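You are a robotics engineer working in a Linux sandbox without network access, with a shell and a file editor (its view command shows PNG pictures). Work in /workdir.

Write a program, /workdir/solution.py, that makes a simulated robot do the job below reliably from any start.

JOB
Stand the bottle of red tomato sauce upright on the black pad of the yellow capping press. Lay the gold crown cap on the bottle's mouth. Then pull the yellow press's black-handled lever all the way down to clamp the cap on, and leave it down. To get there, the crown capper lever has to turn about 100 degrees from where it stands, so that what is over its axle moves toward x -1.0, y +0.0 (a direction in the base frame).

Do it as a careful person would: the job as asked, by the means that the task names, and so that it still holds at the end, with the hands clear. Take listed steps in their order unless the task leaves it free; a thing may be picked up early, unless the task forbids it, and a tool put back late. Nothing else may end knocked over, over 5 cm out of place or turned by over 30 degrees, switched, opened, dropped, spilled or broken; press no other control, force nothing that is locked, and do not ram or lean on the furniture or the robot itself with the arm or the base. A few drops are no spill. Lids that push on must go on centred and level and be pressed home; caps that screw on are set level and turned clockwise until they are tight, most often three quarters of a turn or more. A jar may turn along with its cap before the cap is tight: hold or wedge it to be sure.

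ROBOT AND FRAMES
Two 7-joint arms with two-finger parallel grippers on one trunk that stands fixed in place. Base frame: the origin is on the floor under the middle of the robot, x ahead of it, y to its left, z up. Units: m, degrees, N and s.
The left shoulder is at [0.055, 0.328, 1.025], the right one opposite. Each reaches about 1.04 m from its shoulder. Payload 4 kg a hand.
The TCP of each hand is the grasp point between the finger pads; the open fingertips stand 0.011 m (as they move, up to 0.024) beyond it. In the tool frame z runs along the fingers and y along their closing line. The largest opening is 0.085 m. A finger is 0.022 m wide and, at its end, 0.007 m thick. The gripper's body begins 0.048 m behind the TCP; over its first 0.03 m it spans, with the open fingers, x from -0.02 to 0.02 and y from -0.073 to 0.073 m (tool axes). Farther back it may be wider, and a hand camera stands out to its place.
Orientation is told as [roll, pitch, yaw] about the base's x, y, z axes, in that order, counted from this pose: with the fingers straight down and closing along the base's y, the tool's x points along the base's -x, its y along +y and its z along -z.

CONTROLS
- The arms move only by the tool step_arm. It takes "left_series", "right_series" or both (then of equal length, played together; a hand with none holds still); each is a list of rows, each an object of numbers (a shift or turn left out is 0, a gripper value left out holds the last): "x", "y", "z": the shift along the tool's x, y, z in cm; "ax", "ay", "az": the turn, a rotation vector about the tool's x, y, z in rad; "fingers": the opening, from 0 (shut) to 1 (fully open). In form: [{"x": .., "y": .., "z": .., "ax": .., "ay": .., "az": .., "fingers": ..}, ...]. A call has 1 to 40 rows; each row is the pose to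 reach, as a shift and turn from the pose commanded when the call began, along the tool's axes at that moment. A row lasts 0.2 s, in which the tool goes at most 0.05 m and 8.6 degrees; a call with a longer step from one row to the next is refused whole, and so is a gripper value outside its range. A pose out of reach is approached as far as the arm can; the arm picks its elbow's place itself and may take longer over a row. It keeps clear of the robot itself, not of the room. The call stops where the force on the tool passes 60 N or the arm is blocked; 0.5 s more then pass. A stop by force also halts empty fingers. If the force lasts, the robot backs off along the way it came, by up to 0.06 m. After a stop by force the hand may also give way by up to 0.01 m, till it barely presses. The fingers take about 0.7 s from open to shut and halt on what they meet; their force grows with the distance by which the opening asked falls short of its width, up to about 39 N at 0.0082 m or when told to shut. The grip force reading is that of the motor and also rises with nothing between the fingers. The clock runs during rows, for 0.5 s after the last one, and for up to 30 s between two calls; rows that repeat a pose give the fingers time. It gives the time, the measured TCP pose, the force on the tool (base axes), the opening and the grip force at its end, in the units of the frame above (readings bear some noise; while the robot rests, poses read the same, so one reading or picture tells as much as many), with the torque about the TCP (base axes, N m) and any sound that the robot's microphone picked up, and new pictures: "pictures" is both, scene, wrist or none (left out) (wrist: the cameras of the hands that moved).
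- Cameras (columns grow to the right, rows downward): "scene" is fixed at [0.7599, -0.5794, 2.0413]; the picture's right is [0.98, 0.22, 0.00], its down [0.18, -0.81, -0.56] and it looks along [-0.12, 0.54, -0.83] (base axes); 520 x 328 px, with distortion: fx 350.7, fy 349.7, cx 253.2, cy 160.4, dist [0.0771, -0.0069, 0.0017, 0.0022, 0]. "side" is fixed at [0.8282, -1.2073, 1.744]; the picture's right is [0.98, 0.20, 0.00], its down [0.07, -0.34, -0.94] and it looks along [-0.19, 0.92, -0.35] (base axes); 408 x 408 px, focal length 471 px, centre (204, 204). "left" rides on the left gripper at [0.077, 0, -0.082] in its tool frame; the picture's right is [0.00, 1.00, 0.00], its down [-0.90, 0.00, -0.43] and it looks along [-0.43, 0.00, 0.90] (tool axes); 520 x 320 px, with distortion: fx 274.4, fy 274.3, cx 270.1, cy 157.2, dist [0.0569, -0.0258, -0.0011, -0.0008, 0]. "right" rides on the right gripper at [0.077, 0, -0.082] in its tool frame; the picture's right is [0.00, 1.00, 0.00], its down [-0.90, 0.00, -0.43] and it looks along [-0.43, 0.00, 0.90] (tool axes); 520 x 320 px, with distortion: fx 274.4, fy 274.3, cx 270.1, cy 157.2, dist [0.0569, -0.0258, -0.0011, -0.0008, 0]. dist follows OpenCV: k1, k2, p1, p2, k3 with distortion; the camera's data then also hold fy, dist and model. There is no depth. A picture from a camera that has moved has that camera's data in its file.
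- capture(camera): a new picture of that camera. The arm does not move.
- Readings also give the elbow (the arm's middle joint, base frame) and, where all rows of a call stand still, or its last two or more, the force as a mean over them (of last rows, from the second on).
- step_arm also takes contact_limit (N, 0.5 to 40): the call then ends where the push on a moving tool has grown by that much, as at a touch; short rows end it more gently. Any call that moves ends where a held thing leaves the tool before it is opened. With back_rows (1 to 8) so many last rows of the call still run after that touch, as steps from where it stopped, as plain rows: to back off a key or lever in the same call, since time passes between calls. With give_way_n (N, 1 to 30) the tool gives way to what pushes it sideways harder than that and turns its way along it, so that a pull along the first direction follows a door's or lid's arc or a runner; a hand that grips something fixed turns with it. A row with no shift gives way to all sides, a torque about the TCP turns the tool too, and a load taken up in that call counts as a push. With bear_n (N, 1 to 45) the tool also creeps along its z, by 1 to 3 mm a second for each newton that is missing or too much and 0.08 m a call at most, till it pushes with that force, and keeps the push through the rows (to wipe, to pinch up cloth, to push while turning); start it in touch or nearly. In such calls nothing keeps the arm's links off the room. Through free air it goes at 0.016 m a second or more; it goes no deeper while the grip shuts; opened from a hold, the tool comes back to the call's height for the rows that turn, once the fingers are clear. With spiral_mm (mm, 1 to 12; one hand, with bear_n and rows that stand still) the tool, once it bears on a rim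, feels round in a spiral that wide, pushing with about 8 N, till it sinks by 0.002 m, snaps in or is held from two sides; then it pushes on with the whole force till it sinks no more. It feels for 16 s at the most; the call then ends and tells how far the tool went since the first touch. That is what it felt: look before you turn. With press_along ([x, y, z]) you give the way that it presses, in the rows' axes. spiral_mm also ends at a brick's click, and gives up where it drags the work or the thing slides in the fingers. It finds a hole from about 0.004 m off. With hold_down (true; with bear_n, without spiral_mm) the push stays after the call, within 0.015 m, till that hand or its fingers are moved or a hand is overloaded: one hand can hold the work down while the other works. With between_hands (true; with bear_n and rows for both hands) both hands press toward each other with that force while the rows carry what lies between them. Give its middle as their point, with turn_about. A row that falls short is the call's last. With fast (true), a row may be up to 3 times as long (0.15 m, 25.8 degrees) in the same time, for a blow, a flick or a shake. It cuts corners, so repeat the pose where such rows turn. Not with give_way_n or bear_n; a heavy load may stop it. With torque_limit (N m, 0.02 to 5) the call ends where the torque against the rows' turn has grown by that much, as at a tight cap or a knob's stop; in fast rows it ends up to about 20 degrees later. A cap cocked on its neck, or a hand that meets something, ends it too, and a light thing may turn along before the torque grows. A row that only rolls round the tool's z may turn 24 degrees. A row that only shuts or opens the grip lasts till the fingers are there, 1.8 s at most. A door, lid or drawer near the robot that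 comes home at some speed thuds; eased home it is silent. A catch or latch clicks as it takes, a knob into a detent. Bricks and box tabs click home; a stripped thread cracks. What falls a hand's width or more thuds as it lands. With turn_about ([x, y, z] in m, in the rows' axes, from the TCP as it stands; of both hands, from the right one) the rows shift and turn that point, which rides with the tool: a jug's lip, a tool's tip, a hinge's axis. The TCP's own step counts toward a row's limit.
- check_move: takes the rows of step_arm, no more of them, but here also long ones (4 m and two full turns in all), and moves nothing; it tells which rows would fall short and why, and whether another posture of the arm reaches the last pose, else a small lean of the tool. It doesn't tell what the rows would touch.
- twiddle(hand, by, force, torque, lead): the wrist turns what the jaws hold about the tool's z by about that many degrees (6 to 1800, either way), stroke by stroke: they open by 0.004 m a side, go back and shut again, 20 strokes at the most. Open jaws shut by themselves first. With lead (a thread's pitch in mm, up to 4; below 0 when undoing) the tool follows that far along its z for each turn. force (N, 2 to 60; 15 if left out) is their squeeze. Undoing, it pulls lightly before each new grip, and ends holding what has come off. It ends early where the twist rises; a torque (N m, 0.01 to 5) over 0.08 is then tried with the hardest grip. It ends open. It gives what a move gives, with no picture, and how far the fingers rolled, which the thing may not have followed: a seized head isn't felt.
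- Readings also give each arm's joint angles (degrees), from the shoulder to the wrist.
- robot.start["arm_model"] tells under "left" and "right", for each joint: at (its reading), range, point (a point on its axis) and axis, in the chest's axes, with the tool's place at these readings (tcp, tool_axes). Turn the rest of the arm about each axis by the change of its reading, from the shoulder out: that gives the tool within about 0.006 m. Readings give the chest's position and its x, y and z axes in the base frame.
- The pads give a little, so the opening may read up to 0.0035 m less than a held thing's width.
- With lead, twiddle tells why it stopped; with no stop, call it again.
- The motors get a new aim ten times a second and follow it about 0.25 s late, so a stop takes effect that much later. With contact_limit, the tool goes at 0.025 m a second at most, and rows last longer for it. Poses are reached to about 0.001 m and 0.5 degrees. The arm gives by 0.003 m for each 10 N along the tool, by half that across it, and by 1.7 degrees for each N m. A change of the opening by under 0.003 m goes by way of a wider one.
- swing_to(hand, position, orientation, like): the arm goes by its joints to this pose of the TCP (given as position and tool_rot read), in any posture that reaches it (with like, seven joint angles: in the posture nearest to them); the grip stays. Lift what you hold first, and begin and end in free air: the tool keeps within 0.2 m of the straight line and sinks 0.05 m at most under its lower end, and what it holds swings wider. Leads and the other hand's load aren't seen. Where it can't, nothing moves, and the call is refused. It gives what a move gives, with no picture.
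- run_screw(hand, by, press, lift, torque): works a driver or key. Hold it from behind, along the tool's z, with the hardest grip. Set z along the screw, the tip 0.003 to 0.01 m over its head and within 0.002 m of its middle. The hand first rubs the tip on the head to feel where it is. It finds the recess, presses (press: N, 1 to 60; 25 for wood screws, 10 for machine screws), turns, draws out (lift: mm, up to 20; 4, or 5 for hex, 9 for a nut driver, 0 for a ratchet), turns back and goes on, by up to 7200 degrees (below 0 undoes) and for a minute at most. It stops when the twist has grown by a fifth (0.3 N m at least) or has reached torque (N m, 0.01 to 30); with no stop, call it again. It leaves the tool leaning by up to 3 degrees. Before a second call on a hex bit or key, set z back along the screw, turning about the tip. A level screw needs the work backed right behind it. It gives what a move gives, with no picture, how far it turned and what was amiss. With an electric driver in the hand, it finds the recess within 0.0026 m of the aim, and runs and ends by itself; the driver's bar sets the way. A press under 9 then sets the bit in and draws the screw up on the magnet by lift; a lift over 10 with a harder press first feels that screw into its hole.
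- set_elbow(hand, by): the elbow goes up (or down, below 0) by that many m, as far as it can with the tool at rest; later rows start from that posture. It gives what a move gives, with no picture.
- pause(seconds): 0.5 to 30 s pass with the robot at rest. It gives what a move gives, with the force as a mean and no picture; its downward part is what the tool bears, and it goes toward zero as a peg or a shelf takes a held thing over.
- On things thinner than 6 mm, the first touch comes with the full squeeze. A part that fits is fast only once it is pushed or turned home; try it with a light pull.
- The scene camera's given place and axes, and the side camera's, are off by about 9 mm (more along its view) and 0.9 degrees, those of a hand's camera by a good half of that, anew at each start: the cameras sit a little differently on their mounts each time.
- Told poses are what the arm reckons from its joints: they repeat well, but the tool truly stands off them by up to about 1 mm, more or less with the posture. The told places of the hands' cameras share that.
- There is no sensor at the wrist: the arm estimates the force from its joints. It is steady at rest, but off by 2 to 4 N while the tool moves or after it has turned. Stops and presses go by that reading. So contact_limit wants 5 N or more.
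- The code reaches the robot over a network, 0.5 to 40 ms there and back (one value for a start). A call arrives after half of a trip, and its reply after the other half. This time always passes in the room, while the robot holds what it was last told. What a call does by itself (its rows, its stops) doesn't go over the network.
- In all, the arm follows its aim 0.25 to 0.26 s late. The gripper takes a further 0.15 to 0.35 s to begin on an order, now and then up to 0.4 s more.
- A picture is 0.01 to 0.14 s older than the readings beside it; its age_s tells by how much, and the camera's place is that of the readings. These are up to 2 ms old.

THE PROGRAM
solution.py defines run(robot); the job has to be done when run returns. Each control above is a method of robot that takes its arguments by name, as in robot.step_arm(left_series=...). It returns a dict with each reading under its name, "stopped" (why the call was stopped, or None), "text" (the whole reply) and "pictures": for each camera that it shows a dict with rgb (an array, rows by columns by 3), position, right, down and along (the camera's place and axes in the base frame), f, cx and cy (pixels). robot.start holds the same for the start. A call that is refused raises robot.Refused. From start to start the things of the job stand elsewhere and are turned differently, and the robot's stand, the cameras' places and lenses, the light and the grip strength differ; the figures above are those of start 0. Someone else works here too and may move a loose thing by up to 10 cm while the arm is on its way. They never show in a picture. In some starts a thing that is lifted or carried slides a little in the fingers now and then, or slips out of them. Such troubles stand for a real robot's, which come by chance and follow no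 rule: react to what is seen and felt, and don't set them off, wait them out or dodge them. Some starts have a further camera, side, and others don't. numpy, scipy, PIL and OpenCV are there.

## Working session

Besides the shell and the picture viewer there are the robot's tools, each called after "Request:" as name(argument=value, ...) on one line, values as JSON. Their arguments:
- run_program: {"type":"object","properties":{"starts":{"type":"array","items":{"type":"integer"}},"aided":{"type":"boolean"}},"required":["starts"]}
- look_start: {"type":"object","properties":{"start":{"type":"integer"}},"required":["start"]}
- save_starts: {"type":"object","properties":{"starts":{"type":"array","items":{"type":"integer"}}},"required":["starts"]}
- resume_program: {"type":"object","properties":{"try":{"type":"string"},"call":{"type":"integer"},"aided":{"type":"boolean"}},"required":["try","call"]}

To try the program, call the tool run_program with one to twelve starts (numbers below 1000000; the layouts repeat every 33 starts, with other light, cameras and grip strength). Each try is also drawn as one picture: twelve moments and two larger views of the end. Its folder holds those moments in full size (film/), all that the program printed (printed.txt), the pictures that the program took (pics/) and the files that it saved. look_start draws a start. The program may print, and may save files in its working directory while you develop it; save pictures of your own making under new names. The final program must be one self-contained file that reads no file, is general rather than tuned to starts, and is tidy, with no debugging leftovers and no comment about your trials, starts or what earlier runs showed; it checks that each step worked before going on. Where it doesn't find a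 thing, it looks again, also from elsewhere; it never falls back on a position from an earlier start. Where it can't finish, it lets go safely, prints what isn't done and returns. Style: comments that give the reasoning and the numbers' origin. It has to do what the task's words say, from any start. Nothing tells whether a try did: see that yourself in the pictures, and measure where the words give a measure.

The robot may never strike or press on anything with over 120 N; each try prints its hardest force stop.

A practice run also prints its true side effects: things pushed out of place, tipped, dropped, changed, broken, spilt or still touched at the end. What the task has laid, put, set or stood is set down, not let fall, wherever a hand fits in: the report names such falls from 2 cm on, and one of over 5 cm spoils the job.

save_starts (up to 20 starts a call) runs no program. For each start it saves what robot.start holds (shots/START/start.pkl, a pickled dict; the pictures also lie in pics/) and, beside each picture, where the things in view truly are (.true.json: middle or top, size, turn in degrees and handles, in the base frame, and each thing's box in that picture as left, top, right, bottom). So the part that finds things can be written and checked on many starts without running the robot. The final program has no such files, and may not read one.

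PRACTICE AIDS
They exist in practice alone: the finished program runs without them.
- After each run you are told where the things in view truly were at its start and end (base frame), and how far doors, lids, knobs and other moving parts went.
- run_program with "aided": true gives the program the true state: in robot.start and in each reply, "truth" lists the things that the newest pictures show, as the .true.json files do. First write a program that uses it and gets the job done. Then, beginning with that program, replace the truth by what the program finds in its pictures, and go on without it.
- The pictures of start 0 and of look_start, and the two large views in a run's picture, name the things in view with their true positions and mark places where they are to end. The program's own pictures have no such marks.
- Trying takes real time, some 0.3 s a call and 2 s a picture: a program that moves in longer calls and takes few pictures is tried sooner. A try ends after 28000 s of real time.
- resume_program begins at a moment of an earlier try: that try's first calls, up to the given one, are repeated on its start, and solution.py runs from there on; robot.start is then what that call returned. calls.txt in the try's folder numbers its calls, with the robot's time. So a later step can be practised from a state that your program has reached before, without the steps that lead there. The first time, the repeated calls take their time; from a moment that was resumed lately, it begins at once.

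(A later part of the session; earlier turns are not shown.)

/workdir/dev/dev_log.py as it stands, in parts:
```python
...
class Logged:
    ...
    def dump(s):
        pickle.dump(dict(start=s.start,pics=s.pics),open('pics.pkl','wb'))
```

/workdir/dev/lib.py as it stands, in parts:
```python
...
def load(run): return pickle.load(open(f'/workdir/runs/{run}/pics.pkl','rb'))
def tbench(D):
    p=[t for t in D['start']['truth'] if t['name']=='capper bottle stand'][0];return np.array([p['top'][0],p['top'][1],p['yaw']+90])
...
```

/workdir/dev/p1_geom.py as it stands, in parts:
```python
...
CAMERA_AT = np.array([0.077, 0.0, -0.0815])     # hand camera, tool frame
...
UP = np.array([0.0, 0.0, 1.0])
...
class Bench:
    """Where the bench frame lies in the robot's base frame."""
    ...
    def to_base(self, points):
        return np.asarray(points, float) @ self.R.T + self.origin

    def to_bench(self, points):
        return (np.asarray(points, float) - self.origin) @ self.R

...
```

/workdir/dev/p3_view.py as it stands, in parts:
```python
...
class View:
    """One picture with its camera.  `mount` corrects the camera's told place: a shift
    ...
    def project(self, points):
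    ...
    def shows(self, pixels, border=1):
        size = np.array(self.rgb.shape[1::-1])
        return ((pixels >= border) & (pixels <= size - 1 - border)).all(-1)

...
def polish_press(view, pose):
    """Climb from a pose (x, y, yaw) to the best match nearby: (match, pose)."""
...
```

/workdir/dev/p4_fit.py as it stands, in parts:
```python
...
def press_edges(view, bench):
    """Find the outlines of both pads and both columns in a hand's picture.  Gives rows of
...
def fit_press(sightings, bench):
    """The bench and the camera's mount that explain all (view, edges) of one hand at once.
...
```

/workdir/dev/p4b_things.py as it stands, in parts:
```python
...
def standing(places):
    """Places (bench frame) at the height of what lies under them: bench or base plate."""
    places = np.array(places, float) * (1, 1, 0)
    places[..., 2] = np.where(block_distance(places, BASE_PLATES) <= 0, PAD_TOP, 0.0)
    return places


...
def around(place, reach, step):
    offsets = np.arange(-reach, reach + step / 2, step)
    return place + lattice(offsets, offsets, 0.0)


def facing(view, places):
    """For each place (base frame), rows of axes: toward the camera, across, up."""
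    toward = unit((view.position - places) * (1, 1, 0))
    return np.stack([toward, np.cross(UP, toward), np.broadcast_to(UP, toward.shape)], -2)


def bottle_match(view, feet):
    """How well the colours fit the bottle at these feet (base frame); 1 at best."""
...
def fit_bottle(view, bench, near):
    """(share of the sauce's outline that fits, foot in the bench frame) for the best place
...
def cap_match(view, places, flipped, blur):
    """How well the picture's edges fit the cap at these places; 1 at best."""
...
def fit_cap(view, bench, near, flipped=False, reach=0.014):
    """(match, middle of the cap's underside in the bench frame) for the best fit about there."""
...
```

```bash
cd /workdir/dev; sed -n 300,540p p6_job.py; cat dev_log.py dev_run.py; cat ../rs.py; cat ../sh.py; cat lib.py
```

```text
        # The way is made in short legs.  The full bottle weighs about 7 N; if the hand doesn't
        # bear that after one, the bottle has slid down in the fingers: lift it anew from there.
        for p, R in through([(lifted[0] + shift - 0.001 * UP, lifted[1]), gate, raised, over], 0.03, 12.0):
            if not arrived:
                break
            arrived = arm.go((p + slid * UP, R), step=0.012, degrees=4.0) and self.holds_bottle(arm)
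            if arrived and unloaded - arm.rest_force()[2] < 2.5:
                self.set_down(arm, p[2] - down[0][2] + slid + PAD_TOP + 0.005)
                ground = standing(self.under_hand(arm))[2]
                slid = max(arm.pose[0][2] - (down[0][2] - PAD_TOP + ground), 0.0)
                arrived = (self.holds_bottle(arm) and slid < 0.05
                           and arm.go((p + slid * UP, R), step=0.012))
        if self.holds_bottle(arm):
            self.set_down(arm, arm.pose[0][2] - down[0][2] + (0.004 if arrived else 0.015))
        arm.grip(MAX_OPENING)
        foot = standing(self.under_hand(arm))
        arm.go((arm.aim[0] - 0.12 * level(heading(arm.aim[1][:, 2])) + 0.02 * UP, arm.aim[1]), step=0.02)
        self.measure_bottle(arm.look(), foot)

    def under_hand(self, arm):
        return self.bench.to_bench(arm.pose[0] + arm.pose[1] @ BOTTLE_GRIP)

    @staticmethod
    def holds_bottle(arm):
        return 0.052 < arm.width < 0.067

    @staticmethod
    def set_down(arm, most):
        """Lower what is held till it touches.  The force reading wanders while the arm
        moves, so a touch counts only if a second try ends at the same height."""
        lowest, last = arm.aim[0][2] - most, None
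        for _ in range(5):
            if arm.shift((lowest - arm.aim[0][2]) * UP, step=0.004, contact_limit=6):
                return
            if last is not None and last - arm.pose[0][2] < 0.0015:
                return
            last = arm.pose[0][2]

    # ---- step 2: the cap
    def mouth(self):
        return self.bottle + BOTTLE_H * UP

    def cap_room(self):
        """The cap may touch the mouth, so the bottle counts a little lower than it is."""
        return self.room(bottle=False) + bottle_blocks(self.bottle - 0.008 * UP)

    def lay_cap(self):
        """Till the cap is seen on the mouth (True), or the bottle is no longer on the pad."""
        for attempt in range(12):
            if self.bottle is None:
                return False
            if self.cap is None:
                self.search_cap()
            place, mouth, blocks = self.cap, self.mouth(), self.cap_room()
            if np.linalg.norm(place - mouth) < min(0.003 + 0.0003 * attempt, 0.005) and not self.flipped:
                return True
            turning = self.flipped
            begun = self.begin_work(lambda bench: cap_turning_ways(bench, place) if turning
                                    else cap_ways(bench, place, mouth), blocks, CAP_OPENING, 0.002)
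            if not begun:
                self.slide_cap()
                continue
            arm, _, stations = begun
            shift = self.approach(arm, stations[:3], place, self.watch_cap, blocks)
            if shift is None or self.flipped != turning:
                if shift is not None:
                    arm.go(stations[1], stations[0])
                continue
            arm.grip(0.0)
            if self.carry_cap(arm, [(stations[3][0] + shift, stations[3][1])] + stations[4:-2]):
                if turning:
                    self.turn_cap_over(arm, *stations[-2:])
                else:
                    self.put_cap_on(arm, stations, shift)
        raise GiveUp("the cap won't lie on the middle of the bottle's mouth")

    def watch_cap(self, view, near):
        """As measure_cap, but a cap that is hidden behind a base plate stays as it was seen."""
        if shows_cap(self.bench.to_bench(view.position), near):
            return self.measure_cap(view, near)
        return near

    def carry_cap(self, arm, stations):
        """False, with the open hand lifted off, if the cap is missed or lost on the way."""
        for pose in [arm.aim] + stations:
            if not ((pose is arm.aim or arm.go(pose, step=0.02, degrees=4.0)) and self.holds_cap(arm)):
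                self.cap, self.lost_at = None, standing(self.bench.to_bench(arm.pose[0] + arm.pose[1] @ CAP_GRIP))
                if self.holds_cap(arm):
                    self.set_down(arm, arm.pose[0][2] - BENCH_Z)
                arm.grip(CAP_OPENING)
                arm.shift(0.02 * UP)
                return False
        return True

    @staticmethod
    def holds_cap(arm):
        return 0.024 < arm.width < 0.036

    def put_cap_on(self, arm, stations, shift):
        risen, over = stations[-2:]
        if not self.carry_cap(arm, [risen]):
            return
        view = arm.look()
        if bottle_match(view, self.bench.to_base(around(self.bottle, 0.006, 0.003))).max() < 0.4:
            back = stations[5:3:-1] + [(p + shift, R) for p, R in stations[3:1:-1]]
            if self.carry_cap(arm, back):
                arm.grip(CAP_OPENING)
                arm.go(stations[1], stations[0])
            self.bottle, self.lost_at = None, ON_PAD
            return
        if not self.carry_cap(arm, [over]):
            return
        arm.shift(-0.0077 * UP, step=0.002)
        arm.grip(CAP_OPENING)
        # Back out just over the cap; from 0.04 m farther off it shows clear of the fingers.
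        arm.go(over, (over[0] + 0.04 * unit(risen[0] - over[0]), over[1]), step=0.008)
        self.measure_cap(arm.look(), self.mouth())
        arm.go(risen, step=0.02)

    def turn_cap_over(self, arm, lowered, away):
        if self.carry_cap(arm, [lowered]):
            arm.grip(CAP_OPENING)
            arm.go(away)
            self.cap, self.lost_at = None, standing(self.bench.to_bench(lowered[0]))

    def slide_cap(self):
        place, blocks = self.cap, self.room()
        begun = self.begin_work(lambda bench: cap_sliding_ways(bench, place, blocks), blocks, 0.0, 0.001)
        if not begun:
            raise GiveUp("no arm finds a clear way for the cap")
        arm, _, (look, on, end, away) = begun
        arm.grip(CAP_OPENING)
        seen = self.watch_cap(arm.look(), place)
        arm.grip(0.0)
        if seen is None or np.linalg.norm(seen - place) > 0.006:
            return
        arm.go((on[0] + self.bench.R @ (seen - place), on[1]), step=0.012)
        # Under 8 N the rubber holds the cap better than the wood does.
        arm.play([arm.aim] * 5 + through([arm.aim, end], 0.006, 4.0), bear_n=8,
                 press_along=(-UP @ on[1]).tolist())
        arm.aim = arm.pose
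        arm.go(away, opening=0.0)
        self.cap, self.lost_at = None, standing(self.bench.to_bench(end[0] + end[1] @ shut_corner(0)))

    # ---- step 3: the lever
    def pull_lever(self):
        """Bring the lever over by its handle, through the part of its way that takes no force."""
        choices = [(azimuth, tilts, side) for azimuth in (0, -60, -40, 40, 60, 80)
                   for tilts in ((80, 64), (90, 78), (100, 80), (90, 90), (110, 94)) for side in (1, -1)]
        for _ in range(4):
            begun = self.begin_work(
                lambda bench: [(0.3 * (choice[0] == 0), Pull(bench, *choice).stations(self.lever))
                               for choice in choices], self.room(lever=False), HANDLE_OPENING, 0.004)
            if not begun:
                raise GiveUp("no arm finds a clear way to the lever")
            arm, pull = begun[0], Pull(self.bench, *choices[begun[1]])
            held = arm.go(pull.pose(self.lever), step=0.02)
            # The handle twists between the pads as it comes over; a fresh grip halfway eases that.
            while held and self.lever < LEVER_PULLED:
                arm.grip(0.0)
                angles = np.linspace(self.lever, min(self.lever + 45, LEVER_PULLED), 19)
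                held = abs(arm.width - 2 * HANDLE_R) < 0.008
                if held:
                    held = arm.play([pull.pose(angle) for angle in angles[1:]])
                    self.lever = min(angles, key=lambda angle: np.linalg.norm(pull.pose(angle)[0] - arm.aim[0]))
                arm.grip(0.045)
            arm.grip(HANDLE_OPENING)
            arm.go(pull.pose(self.lever, 0.08), step=0.02)
            arm.look()
            if self.lever > LEVER_PULLED - 10:
                return
        raise GiveUp("the lever won't come over")

    def press_lever(self):
        """Press the lever down to its stop, which the hand feels."""
        choices = [(azimuth, tilt, roll) for azimuth in (0, -20, 20, -40, 40)
                   for tilt in (25, 40, 55) for roll in (0, 180)]
        for force in (34, 45):
            begun = self.begin_work(
                lambda bench: [(-abs(choice[0]) / 150, Push(bench, *choice).stations(self.lever))
                               for choice in choices], self.room(lever=False), 0.0, 0.004)
            if not begun:
                raise GiveUp("no arm finds a clear way to press the lever home")
            arm, push = begun[0], Push(self.bench, *choices[begun[1]])
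            arm.grip(0.0)
            # The last stretch goes at under 0.01 m/s: the arm stops a quarter of a second late.
            arm.go(*[push.pose(angle) for angle in np.linspace(self.lever - 10, 95, 4)], step=0.005, contact_limit=15)
            arm.go(*[push.pose(angle) for angle in np.linspace(98, LEVER_DOWN + 8, 4)], step=0.0019, contact_limit=force)
            met, self.lever = arm.stopped, min(push.angle(arm.pose), LEVER_DOWN)
            self.trace(arm, push)
            arm.go(*[push.pose(self.lever - back) for back in (7, 14)], step=0.015)
            arm.grip(MAX_OPENING)
            arm.look()
            if met and self.lever > LEVER_DOWN - 3:
                return
        raise GiveUp("the lever doesn't go all the way down")

    # ---- all of it
    def run(self):
        self.find_press()
        for _ in range(3):
            self.done = 0
            self.stand_bottle()
            self.done = 1
            if self.lay_cap():
                break
        else:
            raise GiveUp("the bottle doesn't stay on the pad")
        self.done = 2
        self.pull_lever()
        self.press_lever()
        self.done = 3

    def let_go(self):
        """Set down whatever is still held, and take the arm out of the way."""
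        arm = self.working
        if arm and arm.opening == 0 and arm.width > 0.01:
            if self.done < 2:
                self.set_down(arm, arm.pose[0][2] - BENCH_Z)
            arm.grip(MAX_OPENING)
            arm.shift(-0.08 * arm.aim[1][:, 2])
        self.park()


def run(robot):
    job = Job(robot)
    try:
        job.run()
    except (GiveUp, robot.Refused) as trouble:
        steps = ["stand the bottle on the pad", "lay the cap on its mouth", "pull the lever down"]
        print(f"Not done: {'; '.join(steps[job.done:])} ({trouble}).")
    job.let_go()

# ---- development logging
import pickle,time,traceback,sys
np.set_printoptions(precision=4,suppress=True,linewidth=170)
class Logged:
    def __init__(s,robot):
        s.r=robot;s.start=robot.start;s.Refused=robot.Refused;s.truth={t['name']:t for t in robot.start.get('truth',[])};s.pics=[];s.job=None;s.t=0;s.n=0;s.fresh={}
    def __getattr__(s,name):
        f=getattr(s.r,name)
        def g(**k):
            st=[fr.name for fr in traceback.extract_stack()[:-1]];tag='/'.join(n for n in st if n not in('run','_run_module_as_main','_run_code','w','rf','gr','<module>','main','play','go','g','<lambda>','<genexpr>'))
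            s.n+=1
            try: r=f(**k)
            except s.Refused as e:
                print('   REFUSED',name,tag,str(e)[:200]);raise
            s.t=r.get('time_s',s.t)
            if r.get('stopped'): (det if 'as much as was asked' in r['stopped'] else lambda *a:(print(*a),det(*a)))('   STOP #%d t=%.0f'%(s.n,s.t),tag,r['stopped'][:110],[r[a+'_contact_force'] for a in('left','right') if a+'_series' in k])
            snd=[l for l in r.get('text','').split('\n') if 'sound' in l.lower() or 'heard' in l.lower()]
            if snd: det('   SOUND #%d'%s.n,tag,snd)
            if name=='capture':
                s.fresh={t['name']:t for t in r.get('truth',[])};s.truth.update(s.fresh)
                arm=[a for a in s.job.arms if a.name==k['camera']]
                s.pics.append(dict(tag=tag,n=s.n,cam=k['camera'],pic=r['pictures'][k['camera']],truth=dict(s.fresh),pose=arm[0].pose if arm else None,width=arm[0].width if arm else None,mount=arm[0].mount if arm else None,bench=tuple(s.job.bench.pose_xy) if s.job.bench else None))
            return r
        return g
    def dump(s):
        pickle.dump(dict(start=s.start,pics=s.pics),open('pics.pkl','wb'))

# ---- dev: vision-only run that logs errors against truth
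import io
DET=open('detail.txt','w')
def det(*a): print(*a,file=DET,flush=True)
def TBench():
    q=LOG.truth.get('capper bottle stand');return q and Bench(q['top'][0],q['top'][1],q['yaw']+90)
def terr(name,place,dz):
    t=LOG.fresh.get(name);B=TBench()
    if t is None or B is None: return 'notruth'
    p=B.to_bench(t['centre'])-dz*UP
    return ('true %s tilt %s'%((p*1e3).round(0),t.get('tilt')))+('' if place is None else ' err %s'%((place-p)*1e3).round(1))
def wrapm(cls,name,show):
    f=getattr(cls,name)
    def w(self,*a,**k):
        t=time.process_time();r=f(self,*a,**k)
        det('#%d t=%.0f %s %s (%.1fs)'%(LOG.n,LOG.t,name,show(self,r,*a),time.process_time()-t));return r
    setattr(cls,name,w)
def wrapf(name,show):
    f=globals()[name]
    def w(*a,**k):
        r=f(*a,**k);det('      ',name,show(r,*a));return r
    globals()[name]=w
wrapf('fit_bottle',lambda r,*a:'%.2f'%r[0]);wrapf('fit_cap',lambda r,*a:'%.2f %s %s'%(r[0],(r[1]*1e3).round(1),'F' if a[3] else ''));wrapf('spot_bottle',lambda r,*a:'%.2f %s'%(r[0],(r[1]*1e3).round(0)))
wrapf('cap_spots',lambda r,*a:' '.join('%.2f%s'%(m,(p[:2]*1e3).round(0)) for m,p in r));wrapf('press_edges',lambda r,*a:None if r is None else len(r))
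wrapm(Job,'measure_bottle',lambda s,r,*a:'%s %s'%(None if r is None else (r*1e3).round(1),terr('sauce bottle',r,0.11)))
wrapm(Job,'measure_cap',lambda s,r,*a:'%s %s %s'%(None if r is None else (r*1e3).round(1),'FLIP' if s.flipped else '',terr('crown cap',r,0.003)))
wrapm(Job,'search_bottle',lambda s,r:terr('sauce bottle',s.bottle,0.11))
wrapm(Job,'calibrate',lambda s,r,a:'%s %s %s'%(a.name,r,TBench() and ((s.bench.pose_xy-TBench().pose_xy)*(1e3,1e3,1)).round(1)))
wrapm(Job,'begin_work',lambda s,r,*a:r and (r[0].name,int(r[1])))
for n in('carry_bottle','slide_cap','turn_cap_over','put_cap_on','pull_lever','press_lever','rise','look_at'):
    if n!='rise': wrapm(Job,n,lambda s,r,*a:'')
wrapm(Job,'approach',lambda s,r,*a:None if r is None else (r*1e3).round(1))
wrapm(Job,'carry_cap',lambda s,r,*a:'%s w=%.4f'%(r,a[0].width))
Job.trace=lambda s,arm,push:det('   pressed to %.1f'%push.angle(arm.pose),arm.force,arm.stopped and arm.stopped[:60])
_rf=Arm.rest_force
def rf(self):
    f=_rf(self);det('       force',f,self.width);return f
Arm.rest_force=rf
_gr=Arm.grip
def gr(self,o):
    _gr(self,o)
    if o==0: det('       grip',self.width)
Arm.grip=gr
_run=run;_Job=Job
class Job(_Job):
    def __init__(s,r): LOG.job=s;super().__init__(r)
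def run(robot):
    global LOG
    LOG=Logged(robot)
    try: _run(LOG);print('calls',LOG.n,'cpu %.0f'%time.process_time())
    except Exception: print(traceback.format_exc()[-700:])
    finally: LOG.dump()
import sys,re,glob,os
# one-line summaries of runs
for pat in sys.argv[1:]:
  for d in sorted(glob.glob('/workdir/runs/%s*'%pat),key=lambda d:(d.split('_')[0],int(d.split('start')[-1]))):
    if not os.path.exists(d+'/detail.txt'): continue
    L=open(d+'/detail.txt').read().split('\n');o=[];prev=''
    for i,l in enumerate(L):
        l=re.sub(r'\s+',' ',l).replace('[ ','[')
        if ' calibrate ' in l: o.append('cal'+l.split('calibrate ')[1][0]+re.search(r'\[.*\]|None',l).group(0))
        if ' look_at' in l: o.append('L')
        if ' approach None' in l: o.append('APP!')
        if 'measure_bottle' in l or 'measure_cap' in l: prev=l
        if 'measure_bottle None' in l: o.append('b?')
        if 'measure_cap None' in l: o.append('c?')
        if 'carry_bottle (' in l or 'put_cap_on (' in l:
            m=re.search(r'true (\[.*?\])',prev);e=re.search(r'err (\[.*?\])',prev)
            o.append(('B' if 'bottle' in l.split('(')[0] else 'C')+(m.group(1).replace('.','') if m else '?')+'e'+(e.group(1) if e else ''))
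        if 'carry_cap False' in l: o.append('DROP')
        if 'slide_cap (' in l: o.append('SLIDE')
        if 'turn_cap_over (' in l: o.append('TURN')
        if 'pressed to' in l: o.append('P'+l.split()[2])
        if 'STOP' in l and 'as much as' not in l: o.append('STOP!')
        if 'SOUND' in l: o.append('snd')
    print(os.path.basename(d).replace('start',''),' '.join(o),'|',open(d+'/printed.txt').read().strip()[-160:].replace('\n',' / '))
import pickle,sys,cv2,re
from mont import mont
def load(run): return pickle.load(open(f'/workdir/runs/{run}/pics.pkl','rb'))
if __name__=='__main__':
    pat,cols,scale=sys.argv[1],int(sys.argv[2]),float(sys.argv[3]);ims=[];labs=[]
    for run in sys.argv[4:]:
        for p in load(run)['pics']:
            if re.search(pat,'%s %s #%d;'%(p['tag'],p['cam'],p['n'])):
                im=p['pic']['rgb'][...,::-1].copy()
                if p['pic']['down'][2]>0.3: im=cv2.rotate(im,cv2.ROTATE_180)
                ims.append(im);labs.append('%s #%d %s'%(run[9:],p['n'],p['tag'].replace('/look','')[-30:]))
    mont(ims,'/workdir/v/a.png',cols,scale,labs)
import sys,pickle,time,glob,os
for f in ('p0_head','p1_geom','p3_view','p4_fit','p4b_things'): exec(open('/workdir/dev/'+f+'.py').read())
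sys.path.insert(0,'/workdir')
from mont import mont
np.set_printoptions(precision=2,suppress=True,linewidth=170)
def load(run): return pickle.load(open(f'/workdir/runs/{run}/pics.pkl','rb'))
def tbench(D):
    p=[t for t in D['start']['truth'] if t['name']=='capper bottle stand'][0];return np.array([p['top'][0],p['top'][1],p['yaw']+90])
def calib(D,cam,off=(0.02,-0.01,3),verbose=False):
    B=Bench(*(tbench(D)+off));S=[];m=None
    for p in D['pics']:
        if 'calibrate' in p['tag'] and p['cam']==cam:
            v=View(p['pic']);match,pose=polish_press(v,B.pose_xy);e=press_edges(v,Bench(*pose))
            if e is not None: S.append((v,e));B,m=fit_press(S,B);err=0
            if verbose: print('  ',p['n'],'%.2f'%match,e is not None and len(e),(B.pose_xy-tbench(D))*(1e3,1e3,1),m[:3]*1e3,np.degrees(m[3:]),'%.2f'%err)
    return B,m
RUNS=['010_start1','010_start6','010_start22','010_start30','009_start25','009_start31']
```

```bash
cd /workdir; python3 rs.py 014 015; python3 sh.py 'put_cap_on' 4 0.9 014_start0 015_start1 015_start2 015_start3 015_start6 015_start7; cat dev/k4.py; cat mont.py
```

```text
014_0 calr[-0.9 -0.2 0. ] L B[0 0 10]e[1.4 -0.1 0. ] L c? L c? L C[3 0 230]e[1.2 -0.3 0. ] P103.6 | calls 119 cpu 11
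015_1 calr[0.5 0.1 0. ] L APP! B[-1 1 10]e[0.8 0.3 0. ] L call[1.2 -0.8 0.1] c? C[4 2 230]e L P104.4 | REFUSED step_arm press_lever 45 is not a number from 0.5 to 40 / Not done: pull the lever down (45 is not a number from 0.5 to 40). / calls 153 cpu 10
015_2 call[-0.5 -0.4 0. ] L B[-3 1 10]e[-1.2 -0.1 0. ] B[-1 0 10]e[1.6 -0.2 0. ] L C[-1 -1 230]e[1. -0.1 0. ] P103.6 | calls 142 cpu 9
015_3 calr[-0.1 -0.8 -0.1] L B[-2 0 10]e[0.9 1. 0. ] L call[-0.2 1. 0. ] C[0 2 230]e[0.4 -0.5 0. ] P103.6 | calls 153 cpu 9
015_4 call[1.2 0. -0.3] L B[1 0 10]e[0.1 -0.5 0. ] L C[2 -1 230]e[-0.6 0.8 0. ] P103.6 | calls 112 cpu 8
015_5 call[2. -0.8 -0.2] L APP! B[1 0 10]e[-0.1 -2.4 0. ] L C[2 -4 230]e[-0.8 0.4 0. ] P103.4 | calls 118 cpu 9
015_6 calr[-0.1 1.2 -360.1] L B[2 -13 10]e[0.9 0.3 0. ] B[-1 -0 10]e[1.3 0.2 0. ] L C[2 0 230]e[2.7 -0.4 0. ] c? APP! L c? L c? L c? L c? L c? L c? L c? L L L c? L c? L c? L c? L c? L c? L | Not done: lay the cap on its mouth; pull the lever down (no arm finds a clear way for the cap). / calls 193 cpu 18
015_7 calr[-0.8 0.4 -0.2] L B[-1 1 10]e[1. 0.2 0. ] L DROP L C[2 2 230]e[-2.2 -2.2 0. ] call[-0.5 0.9 -0.3] P103.3 | calls 156 cpu 9
015_8 call[-1.6 -0.9 -0.2] L APP! b? APP! L B[3 -1 10]e[-0.9 -0.7 0. ] L C[4 -2 230]e[-0.5 0.1 0. ] P103.6 | calls 132 cpu 12
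from lib import *
import json
# fixed cameras: leads for cap and bottle
for st in range(40):
    S=pickle.load(open(f'/workdir/shots/{st}/start.pkl','rb'));T={}
    for f in glob.glob(f'/workdir/shots/{st}/pics/*.true.json'):
        j=json.load(open(f));j=j if isinstance(j,list) else j['things']
        T.update({t['name']:t for t in j})
    q=T['capper bottle stand'];TB=Bench(q['top'][0],q['top'][1],q['yaw']+90);out=[]
    for c in('scene','side'):
        if c not in S['pictures']: continue
        v=View(S['pictures'][c]);m,pose=spot_press(v);B=Bench(*pose) if m>0.55 else TB
        mb,fb=spot_bottle(v,B);cs=cap_spots(v,B,FURNITURE)
        e=lambda p,n:np.linalg.norm((p-TB.to_bench(T[n]['centre']))[:2])*1e3 if n in T else -1
        out.append('%s %.2f B %.2f(%d) C %s'%(c[:2],m,mb,e(fb,'sauce bottle'),' '.join('%.2f(%d)'%(s,e(p,'crown cap')) for s,p in cs[:2])))
    print(st,' | '.join(out))
import sys,cv2,numpy as np
def mont(files,out,cols,scale=1.0,labels=None):
    ims=[]
    for i,f in enumerate(files):
        im=cv2.imread(f) if isinstance(f,str) else f
        if im is None: continue
        im=cv2.resize(im,None,fx=scale,fy=scale,interpolation=cv2.INTER_CUBIC if scale>1 else cv2.INTER_AREA)
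        lab=labels[i] if labels else (f[-34:] if isinstance(f,str) else '')
        cv2.putText(im,str(lab),(3,14),0,0.45,(0,255,255),1)
        ims.append(im)
    H=max(i.shape[0] for i in ims);W=max(i.shape[1] for i in ims)
    rows=(len(ims)+cols-1)//cols
    o=np.zeros((rows*H,cols*W,3),np.uint8)
    for k,i in enumerate(ims):
        o[k//cols*H:k//cols*H+i.shape[0],k%cols*W:k%cols*W+i.shape[1]]=i
    cv2.imwrite(out,o)
if __name__=='__main__':
    mont(sys.argv[4:],sys.argv[1],int(sys.argv[2]),float(sys.argv[3]))
```

View /workdir/v/a.png

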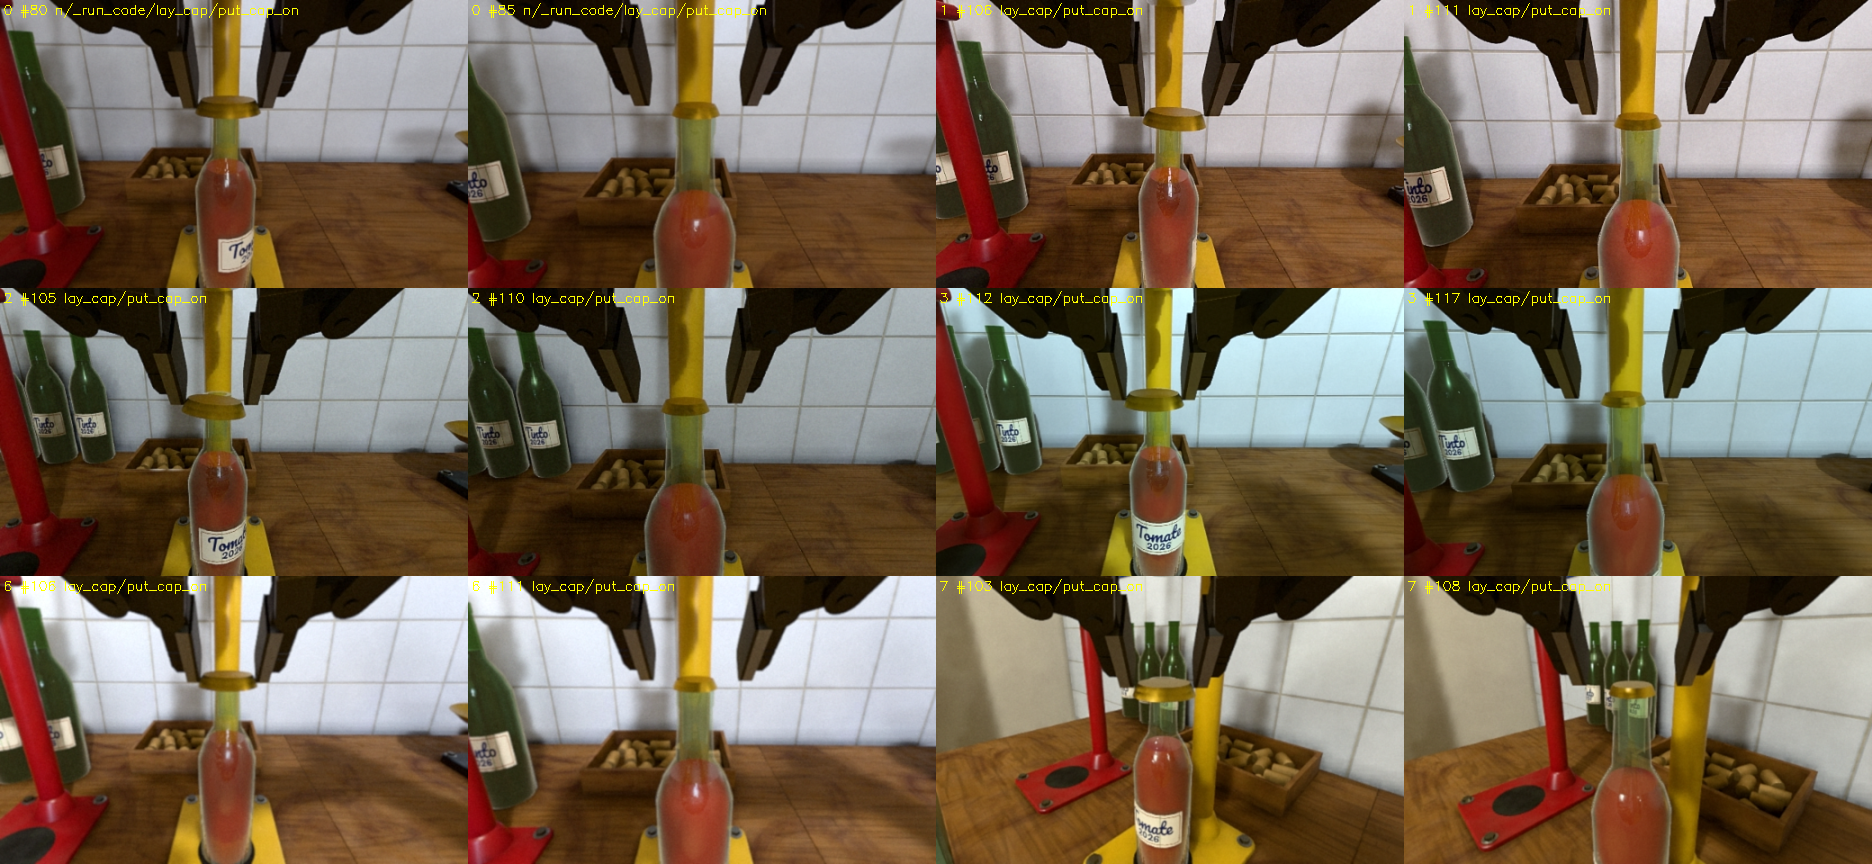

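```bash
cd /workdir/dev; cat > c1.py <<'EOF'
from lib import *
import re
# dataset of cap / bottle pictures with the camera tied to the TCP reading
def tie(p):
    q=dict(p['pic']);q['position']=p['pose'][0]+p['pose'][1]@CAMERA_AT;return q
def calib2(D,cam):
    B=Bench(*(tbench(D)+(0.004,-0.003,1)));S=[];m=None
    for p in D['pics']:
        if 'calibrate' in p['tag'] and p['cam']==cam:
            v=View(tie(p));match,pose=polish_press(v,B.pose_xy);e=press_edges(v,Bench(*pose))
            if e is not None: S.append((v,e));B,m=fit_press(S,B)
    return B,m
out=[]
for run in sys.argv[1:]:
    D=load(run);C={}
    for p in D['pics']:
        if p['cam'] not in('left','right') or 'calibrate' in p['tag']: continue
        if p['cam'] not in C:
            C[p['cam']]=calib2(D,p['cam']);print(run,p['cam'],(C[p['cam']][0].pose_xy-tbench(D))*(1e3,1e3,1),'was',(np.array(p['bench'])-tbench(D))*(1e3,1e3,1))
        B,m=C[p['cam']]
        out.append(dict(run=run,n=p['n'],tag=p['tag'],pic=tie(p),mount=m,bench=B.pose_xy,tb=tbench(D),truth=p['truth'],pose=p['pose'],width=p['width']))
pickle.dump(out,open('/tmp/set2.pkl','wb'))
EOF
python3 c1.py 014_start0 015_start{1..8}
```

```text
014_start0 right [-0.35  0.23  0.03] was [-0.93 -0.2   0.03]
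015_start1 right [0.69 0.39 0.04] was [0.49 0.11 0.05]
015_start1 left [ 0.82 -2.27  0.12] was [ 1.21 -0.78  0.12]
015_start2 left [-0.06  0.76  0.  ] was [-0.46 -0.41  0.01]
015_start3 right [ 0.26 -0.43 -0.06] was [-0.1  -0.8  -0.11]
015_start3 left [-0.91  0.56 -0.07] was [-0.24  0.99  0.02]
015_start4 left [ 0.36 -0.86 -0.26] was [ 1.16  0.04 -0.25]
015_start5 left [ 1.16 -0.3  -0.25] was [ 1.96 -0.82 -0.17]
015_start6 right [-0.21  1.22 -0.12] was [  -0.08    1.18 -360.07]
015_start7 right [-0.49  0.29 -0.22] was [-0.8   0.37 -0.21]
015_start7 left [ 0.92  1.11 -0.28] was [-0.52  0.94 -0.28]
015_start8 left [-0.45 -0.9  -0.15] was [-1.58 -0.85 -0.16]
```

```bash
cd /workdir/dev; cat > c2.py <<'EOF'
from lib import *
S=pickle.load(open('/tmp/set2.pkl','rb'))
def grid_fit(view,place,flipped,zs=(0,)):
    pixel=np.linalg.norm(place-view.position)/view.focal[0]
    for reach,step in((0.012,0.002),(0.003,0.001),(0.001,0.00033)):
        places=np.vstack([around(place+z*UP*(step<0.002),reach,step) for z in zs])
        m=cap_match(view,places,flipped,max(0.6*step/pixel,0.8));place=places[np.argmax(m)]
    return m.max(),place
rows={}
seen=set()
for p in S:
    t=p['truth'].get('crown cap')
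    if not t or not('lay_cap' in p['tag']): continue
    v=View(p['pic'],p['mount']);B=Bench(*p['bench']);TB=Bench(*p['tb'])
    c=np.array(t['centre'])-0.003*UP;cb=TB.to_bench(c)
    d=np.linalg.norm(c-v.position)
    if d>0.36 or not v.shows(v.project(c[None]),20)[0]: continue
    kind='mouth' if abs(cb[2]-0.23)<0.002 else 'hand' if cb[2]>0.1 else 'near' if d<0.16 else 'far'
    F=facing(v,c)
    m,pl=fit_cap(v,B,B.to_bench(c+(0.003,0.002,0)))
    e=F@(B.to_base(pl)-c)*1e3
    m2,p2=grid_fit(v,c+(0.003,0.002,0),False);e2=F@(p2-c)*1e3
    m3,p3=grid_fit(v,c+(0.003,0.002,0),False,(-0.001,-0.0005,0,0.0005,0.001));e3=F@(p3-c)*1e3
    rows.setdefault(kind,[]).append(np.r_[e,e2[:2],e3])
    if kind!='far':print(p['run'],p['n'],kind,'d%.2f'%d,'icp %.2f'%m,e,'grid %.2f'%m2,e2[:2],'gridz %.2f'%m3,e3)
for k,r in rows.items(): r=np.array(r);print(k,len(r),'mean',r.mean(0),'\n   std',r.std(0))
EOF
python3 c2.py
```

```text
014_start0 73 near d0.13 icp 0.88 [0.7  0.32 0.59] grid 0.88 [-0.51  0.54] gridz 0.88 [-0.51  0.54  0.  ]
014_start0 80 hand d0.12 icp 0.67 [0.29 0.04 0.43] grid 0.79 [-2.   -0.01] gridz 0.80 [-5.32  0.3  -0.5 ]
014_start0 85 mouth d0.16 icp 0.61 [-0.88  0.59 -0.59] grid 0.63 [2.68 1.02] gridz 0.65 [ 0.34  1.34 -0.5 ]
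015_start1 99 near d0.14 icp 0.83 [ 0.96  1.7  -1.78] grid 0.78 [4.05 1.86] gridz 0.83 [ 2.13  1.63 -1.  ]
015_start1 106 hand d0.12 icp 0.72 [ 3.25  1.48 -0.84] grid 0.60 [7.   1.72] gridz 0.77 [ 3.02  1.32 -1.  ]
015_start1 111 mouth d0.16 icp 0.00 [-0.58  0.6  -2.7 ] grid 0.57 [10.82  0.86] gridz 0.71 [ 6.59  0.72 -1.  ]
015_start1 120 mouth d0.24 icp 0.77 [2.42 1.94 0.07] grid 0.85 [1.48 1.36] gridz 0.86 [ 0.77  1.16 -1.  ]
015_start2 98 near d0.13 icp 0.93 [-0.67  0.24  0.31] grid 0.95 [-1.69  0.04] gridz 0.95 [0.01 0.01 1.  ]
015_start2 105 hand d0.12 icp 0.50 [0.85 1.23 1.05] grid 0.59 [-1.66  0.07] gridz 0.62 [-2.65  0.11 -0.5 ]
015_start2 110 mouth d0.16 icp 0.74 [-1.36 -0.24 -0.64] grid 0.75 [ 2.01 -0.03] gridz 0.77 [-2.64  0.39 -1.  ]
015_start3 98 near d0.15 icp 0.97 [ 2.56 -0.04  1.22] grid 0.97 [ 1.06 -0.05] gridz 0.97 [ 2.11 -0.1   1.  ]
015_start3 105 near d0.15 icp 0.95 [ 2.54 -0.07  1.29] grid 0.96 [-0.43 -0.19] gridz 0.96 [ 1.37 -0.17  1.  ]
015_start3 112 hand d0.13 icp 0.77 [ 2.08 -0.3   0.51] grid 0.87 [-1.65 -0.3 ] gridz 0.87 [-1.65 -0.3   0.  ]
015_start3 117 mouth d0.18 icp 0.00 [ 0.54 -0.07  0.57] grid 0.72 [-2.67 -0.96] gridz 0.73 [-4.67 -0.94 -0.5 ]
015_start4 69 near d0.14 icp 0.89 [-0.12  0.16  1.03] grid 0.88 [-2.22  0.24] gridz 0.88 [-2.22  0.24  0.  ]
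015_start4 76 hand d0.12 icp 0.00 [1.03 0.29 0.94] grid 0.83 [-3.16  0.16] gridz 0.82 [-5.08 -0.36 -0.5 ]
015_start4 81 mouth d0.17 icp 0.71 [ 0.1  -0.06  0.78] grid 0.77 [-4.12 -0.13] gridz 0.81 [0.55 0.52 1.  ]
015_start5 81 near d0.14 icp 0.84 [-0.12  0.37 -0.31] grid 0.86 [0.29 0.39] gridz 0.87 [0.98 0.17 0.5 ]
015_start5 88 hand d0.13 icp 0.71 [ 0.62  0.79 -0.44] grid 0.84 [2.69 1.32] gridz 0.84 [2.69 1.32 0.  ]
015_start5 93 mouth d0.17 icp 0.75 [-0.6  -0.15 -0.91] grid 0.76 [ 3.   -0.32] gridz 0.79 [-2.32  0.02 -1.  ]
015_start6 99 near d0.15 icp 0.88 [1.98 0.81 0.87] grid 0.86 [0.16 1.  ] gridz 0.88 [1.81 0.71 1.  ]
015_start6 106 hand d0.14 icp 0.69 [-1.45  1.06  0.31] grid 0.75 [-2.    1.01] gridz 0.68 [1.   1.02 0.5 ]
015_start6 111 mouth d0.18 icp 0.63 [-2.38  1.02 -0.48] grid 0.66 [0.33 1.34] gridz 0.67 [-2.34  1.67 -0.5 ]
015_start6 115 mouth d0.21 icp 0.00 [4.41 0.66 2.66] grid 0.49 [0.65 2.  ] gridz 0.51 [-1.67  2.   -2.  ]
015_start6 121 mouth d0.25 icp 0.00 [8.99 0.62 6.34] grid 0.42 [-1.67  1.68] gridz 0.43 [-2.34  2.01 -1.  ]
015_start7 82 near d0.14 icp 0.80 [ 1.58 -0.31 -1.08] grid 0.82 [ 3.3  -0.58] gridz 0.80 [ 3.98 -0.64  0.5 ]
015_start7 96 near d0.14 icp 0.82 [ 1.63  0.   -1.17] grid 0.82 [ 3.41 -0.22] gridz 0.82 [ 3.41 -0.22  0.  ]
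015_start7 103 hand d0.13 icp 0.78 [ 1.34  0.27 -0.71] grid 0.80 [3.34 0.69] gridz 0.83 [ 1.01  0.02 -0.5 ]
015_start7 108 mouth d0.17 icp 0.89 [ 3.17  0.   -0.82] grid 0.82 [6.35 0.05] gridz 0.82 [6.35 0.05 0.  ]
015_start8 91 near d0.13 icp 0.88 [1.16 0.82 0.74] grid 0.91 [-0.43  0.62] gridz 0.93 [1.28 0.56 1.  ]
015_start8 98 hand d0.12 icp 0.85 [1.29 0.74 0.39] grid 0.89 [-0.99  1.01] gridz 0.89 [-0.99  1.01  0.  ]
015_start8 103 mouth d0.16 icp 0.69 [0.58 1.06 0.18] grid 0.73 [0.   1.01] gridz 0.73 [0.   1.01 0.  ]
far 21 mean [ 0.95  0.33  0.3  -0.05  0.34  0.33  0.32  0.19] 
   std [1.22 0.57 0.7  1.52 0.69 2.02 0.67 0.97]
near 11 mean [1.11 0.36 0.15 0.64 0.33 1.3  0.25 0.45] 
   std [1.03 0.54 1.02 2.   0.64 1.67 0.58 0.62]
hand 9 mean [ 1.03  0.62  0.18  0.17  0.63 -0.89  0.49 -0.28] 
   std [1.21 0.55 0.65 3.19 0.65 2.91 0.64 0.42]
mouth 12 mean [ 1.2   0.5   0.37  1.57  0.66 -0.12  0.83 -0.62] 
   std [3.01 0.62 2.17 3.85 0.87 3.32 0.85 0.71]
```

```bash
cd /workdir/dev; cat > c3.py <<'EOF'
from lib import *
S=pickle.load(open('/tmp/set2.pkl','rb'))
rows={}
print([ (k,v) for k,v in S[-3]['truth'].items() if k in('crown cap','sauce bottle')])
for p in S:
    t=p['truth'].get('sauce bottle')
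    if not t or not('stand_bottle' in p['tag']) or 'search' in p['tag']: continue
    v=View(p['pic'],p['mount']);B=Bench(*p['bench']);TB=Bench(*p['tb'])
    c=np.array(t['centre'])-0.11*UP;cb=TB.to_bench(c)
    d=np.linalg.norm((c-v.position)[:2])
    kind='pad' if 'carry' in p['tag'] else 'near' if d<0.19 else 'far'
    F=facing(v,c)
    m,pl=fit_bottle(v,B,standing(B.to_bench(c+(0.003,0.002,0))))
    e=F@(B.to_base(pl)-c)*1e3
    eb=(pl-cb)*1e3
    bm=bottle_match(v,B.to_base(pl)[None])[0]
    rows.setdefault(kind,[]).append(np.r_[e[:2],eb[:2],m,bm])
    print(p['run'],p['n'],kind,'d%.2f'%d,'fit %.2f match %.2f'%(m,bm),e[:2],'bench',eb[:2])
for k,r in rows.items(): r=np.array(r);print(k,len(r),'mean',r.mean(0),'\n   std',r.std(0))
EOF
python3 c3.py
```

```text
[('sauce bottle', {'name': 'sauce bottle', 'centre': [0.589, 0.609, 0.98], 'size': [0.062, 0.062, 0.22], 'yaw': -138.0, 'tilt': 0, 'foot_top_z': [0.87, 1.09]}), ('crown cap', {'name': 'crown cap', 'centre': [0.59, 0.608, 1.093], 'size': [0.032, 0.03, 0.006], 'yaw': -90.0, 'tilt': 0, 'foot_top_z': [1.09, 1.096]})]
014_start0 29 far d0.26 fit 0.72 match 0.75 [-0.5   0.76] bench [ 0.29 -1.13]
014_start0 31 near d0.18 fit 0.51 match 0.71 [0.78 0.84] bench [-0.83 -0.56]
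014_start0 55 pad d0.22 fit 0.66 match 0.84 [-1.14  0.13] bench [ 1.41 -0.65]
015_start1 35 far d0.26 fit 0.77 match 0.95 [-1.17  0.16] bench [ 0.82 -0.31]
015_start1 39 far d0.26 fit 0.65 match 0.95 [-0.95  0.15] bench [ 0.6  -0.36]
015_start1 41 near d0.18 fit 0.71 match 0.89 [-1.    0.74] bench [ 0.92 -0.86]
015_start1 65 pad d0.22 fit 0.62 match 0.95 [-1.49 -0.62] bench [1.09 0.18]
015_start2 29 far d0.26 fit 0.55 match 0.77 [1.25 0.67] bench [-1.31 -0.36]
015_start2 31 near d0.18 fit 0.36 match 0.64 [1.19 0.57] bench [-1.21 -0.37]
015_start2 67 pad d0.22 fit 0.67 match 0.83 [1.02 0.13] bench [-0.96 -0.65]
015_start2 71 far d0.27 fit 0.70 match 0.81 [-1.27  0.15] bench [ 1.26 -1.21]
015_start2 73 near d0.19 fit 0.55 match 0.69 [-1.12 -0.08] bench [ 1.17 -0.94]
015_start2 87 pad d0.23 fit 0.64 match 0.81 [-1.93 -0.37] bench [ 2.03 -0.87]
015_start3 28 far d0.26 fit 0.69 match 0.76 [-0.53  0.33] bench [0.43 0.25]
015_start3 30 near d0.18 fit 0.44 match 0.56 [-3.13  0.32] bench [3.03 0.17]
015_start3 60 pad d0.22 fit 0.61 match 0.74 [-0.76 -0.13] bench [0.5  0.54]
015_start4 32 far d0.26 fit 0.72 match 0.86 [0.2  0.99] bench [-0.56 -0.14]
015_start4 34 near d0.19 fit 0.60 match 0.74 [0.86 0.6 ] bench [-0.94  0.54]
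015_start4 56 pad d0.23 fit 0.71 match 0.94 [-1.07  0.71] bench [ 0.2  -0.28]
015_start5 28 far d0.26 fit 0.65 match 0.88 [-1.83  1.57] bench [ 0.68 -2.21]
015_start5 33 far d0.27 fit 0.58 match 0.88 [-1.82  1.56] bench [ 0.66 -2.19]
015_start5 35 far d0.19 fit 0.43 match 0.74 [-1.89  1.36] bench [ 0.85 -2.1 ]
015_start5 70 pad d0.23 fit 0.42 match 0.85 [-2.83  1.17] bench [ 0.03 -2.52]
015_start6 30 far d0.27 fit 0.79 match 0.93 [1.1  1.26] bench [ 0.2  -0.58]
015_start6 32 far d0.20 fit 0.68 match 0.85 [1.64 1.36] bench [-0.31 -0.41]
015_start6 67 pad d0.24 fit 0.69 match 0.96 [0.12 0.02] bench [1.13 0.21]
015_start6 70 far d0.28 fit 0.79 match 0.99 [-0.27 -0.02] bench [1.52 0.24]
015_start6 72 far d0.20 fit 0.69 match 0.85 [0.2 0.6] bench [ 1.04 -0.38]
015_start6 86 pad d0.24 fit 0.73 match 0.99 [-0.2   0.22] bench [ 1.42 -0.01]
015_start7 35 far d0.27 fit 0.67 match 0.78 [-0.19 -0.27] bench [2.14 0.42]
015_start7 37 near d0.19 fit 0.55 match 0.60 [-0.01  0.25] bench [ 1.96 -0.09]
015_start7 72 pad d0.23 fit 0.68 match 0.79 [-0.7  0.4] bench [ 1.33 -0.06]
015_start8 28 far d0.25 fit 0.44 match 0.70 [0.64 1.9 ] bench [-0.5   0.27]
015_start8 32 far d0.26 fit 0.52 match 0.71 [0.49 2.08] bench [-0.47 -0.07]
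015_start8 34 near d0.18 fit 0.37 match 0.64 [1.75 1.7 ] bench [-1.1   1.08]
015_start8 45 far d0.26 fit 0.46 match 0.73 [0.91 2.19] bench [-0.84  0.14]
015_start8 47 near d0.18 fit 0.37 match 0.68 [1.83 1.99] bench [-1.36  0.93]
015_start8 81 pad d0.23 fit 0.54 match 0.75 [-0.21  2.34] bench [-0.52 -1.23]
far 18 mean [-0.22  0.93  0.36 -0.56  0.64  0.83] 
   std [1.08 0.74 0.87 0.84 0.11 0.09]
near 9 mean [ 0.13  0.77  0.18 -0.01  0.49  0.68] 
   std [1.53 0.64 1.53 0.7  0.11 0.09]
pad 11 mean [-0.83  0.36  0.69 -0.49  0.63  0.86] 
   std [1.   0.78 0.88 0.82 0.09 0.08]
```

```bash
cd /workdir/runs; grep -h -B1 -A1 "pressed to" 014_start0/detail.txt 015_start*/detail.txt | cut -c1-260; tail -12 015_start1/calls.txt | cut -c1-300; ls 015_start1
```

```text
   STOP #110 t=177 _run_module_as_main/_run_code/press_lever stopped in row 37 (right hand): the force on the tool changed by as much as was asked; the commanded pose now  [[-1.7, -2.0, 1.3]]
   pressed to 103.6 [-1.7 -2.   1.3] stopped in row 37 (right hand): the force on the tool change
#113 t=180 press_lever  (0.2s)
--
       grip 0.0
   pressed to 104.4 [ 0.3 -3.5 28.5] None
#145 t=249 begin_work ('left', 5) (0.2s)
--
   STOP #134 t=204 press_lever stopped in row 34 (left hand): the force on the tool changed by as much as was asked; the commanded pose now l [[-1.4, -1.5, 2.0]]
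   pressed to 103.6 [-1.4 -1.5  2. ] stopped in row 34 (left hand): the force on the tool changed
#137 t=207 press_lever  (0.3s)
--
   STOP #145 t=234 press_lever stopped in row 34 (right hand): the force on the tool changed by as much as was asked; the commanded pose now  [[-2.0, 0.0, 2.7]]
   pressed to 103.6 [-2.   0.   2.7] stopped in row 34 (right hand): the force on the tool change
#148 t=238 press_lever  (0.3s)
--
   STOP #104 t=165 press_lever stopped in row 34 (left hand): the force on the tool changed by as much as was asked; the commanded pose now l [[0.8, 0.9, 3.9]]
   pressed to 103.6 [0.8 0.9 3.9] stopped in row 34 (left hand): the force on the tool changed
#107 t=169 press_lever  (0.2s)
--
   STOP #113 t=176 press_lever stopped in row 36 (left hand): the force on the tool changed by as much as was asked; the commanded pose now l [[-1.1, 1.8, 2.2]]
   pressed to 103.4 [-1.1  1.8  2.2] stopped in row 36 (left hand): the force on the tool changed
#116 t=179 press_lever  (0.2s)
--
   STOP #151 t=231 press_lever stopped in row 37 (left hand): the force on the tool changed by as much as was asked; the commanded pose now l [[-1.7, -1.3, 3.2]]
   pressed to 103.3 [-1.7 -1.3  3.2] stopped in row 37 (left hand): the force on the tool changed
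#154 t=235 press_lever  (1.1s)
--
   STOP #124 t=184 press_lever stopped in row 34 (left hand): the force on the tool changed by as much as was asked; the commanded pose now l [[-0.3, 0.6, 3.6]]
   pressed to 103.6 [-0.3  0.6  3.6] stopped in row 34 (left hand): the force on the tool changed
#127 t=187 press_lever  (0.2s)
141 243.7 s step_arm
142 245.7 s step_arm
143 245.7 s capture
144 247.5 s swing_to
145 249.0 s step_arm
146 249.9 s step_arm
147 251.9 s step_arm
148 255.4 s swing_to
149 258.9 s swing_to
150 262.4 s swing_to
151 265.9 s swing_to
152 269.3 s swing_to
calls.txt
detail.txt
film
film.png
pics
pics.pkl
printed.txt
solution.py
```

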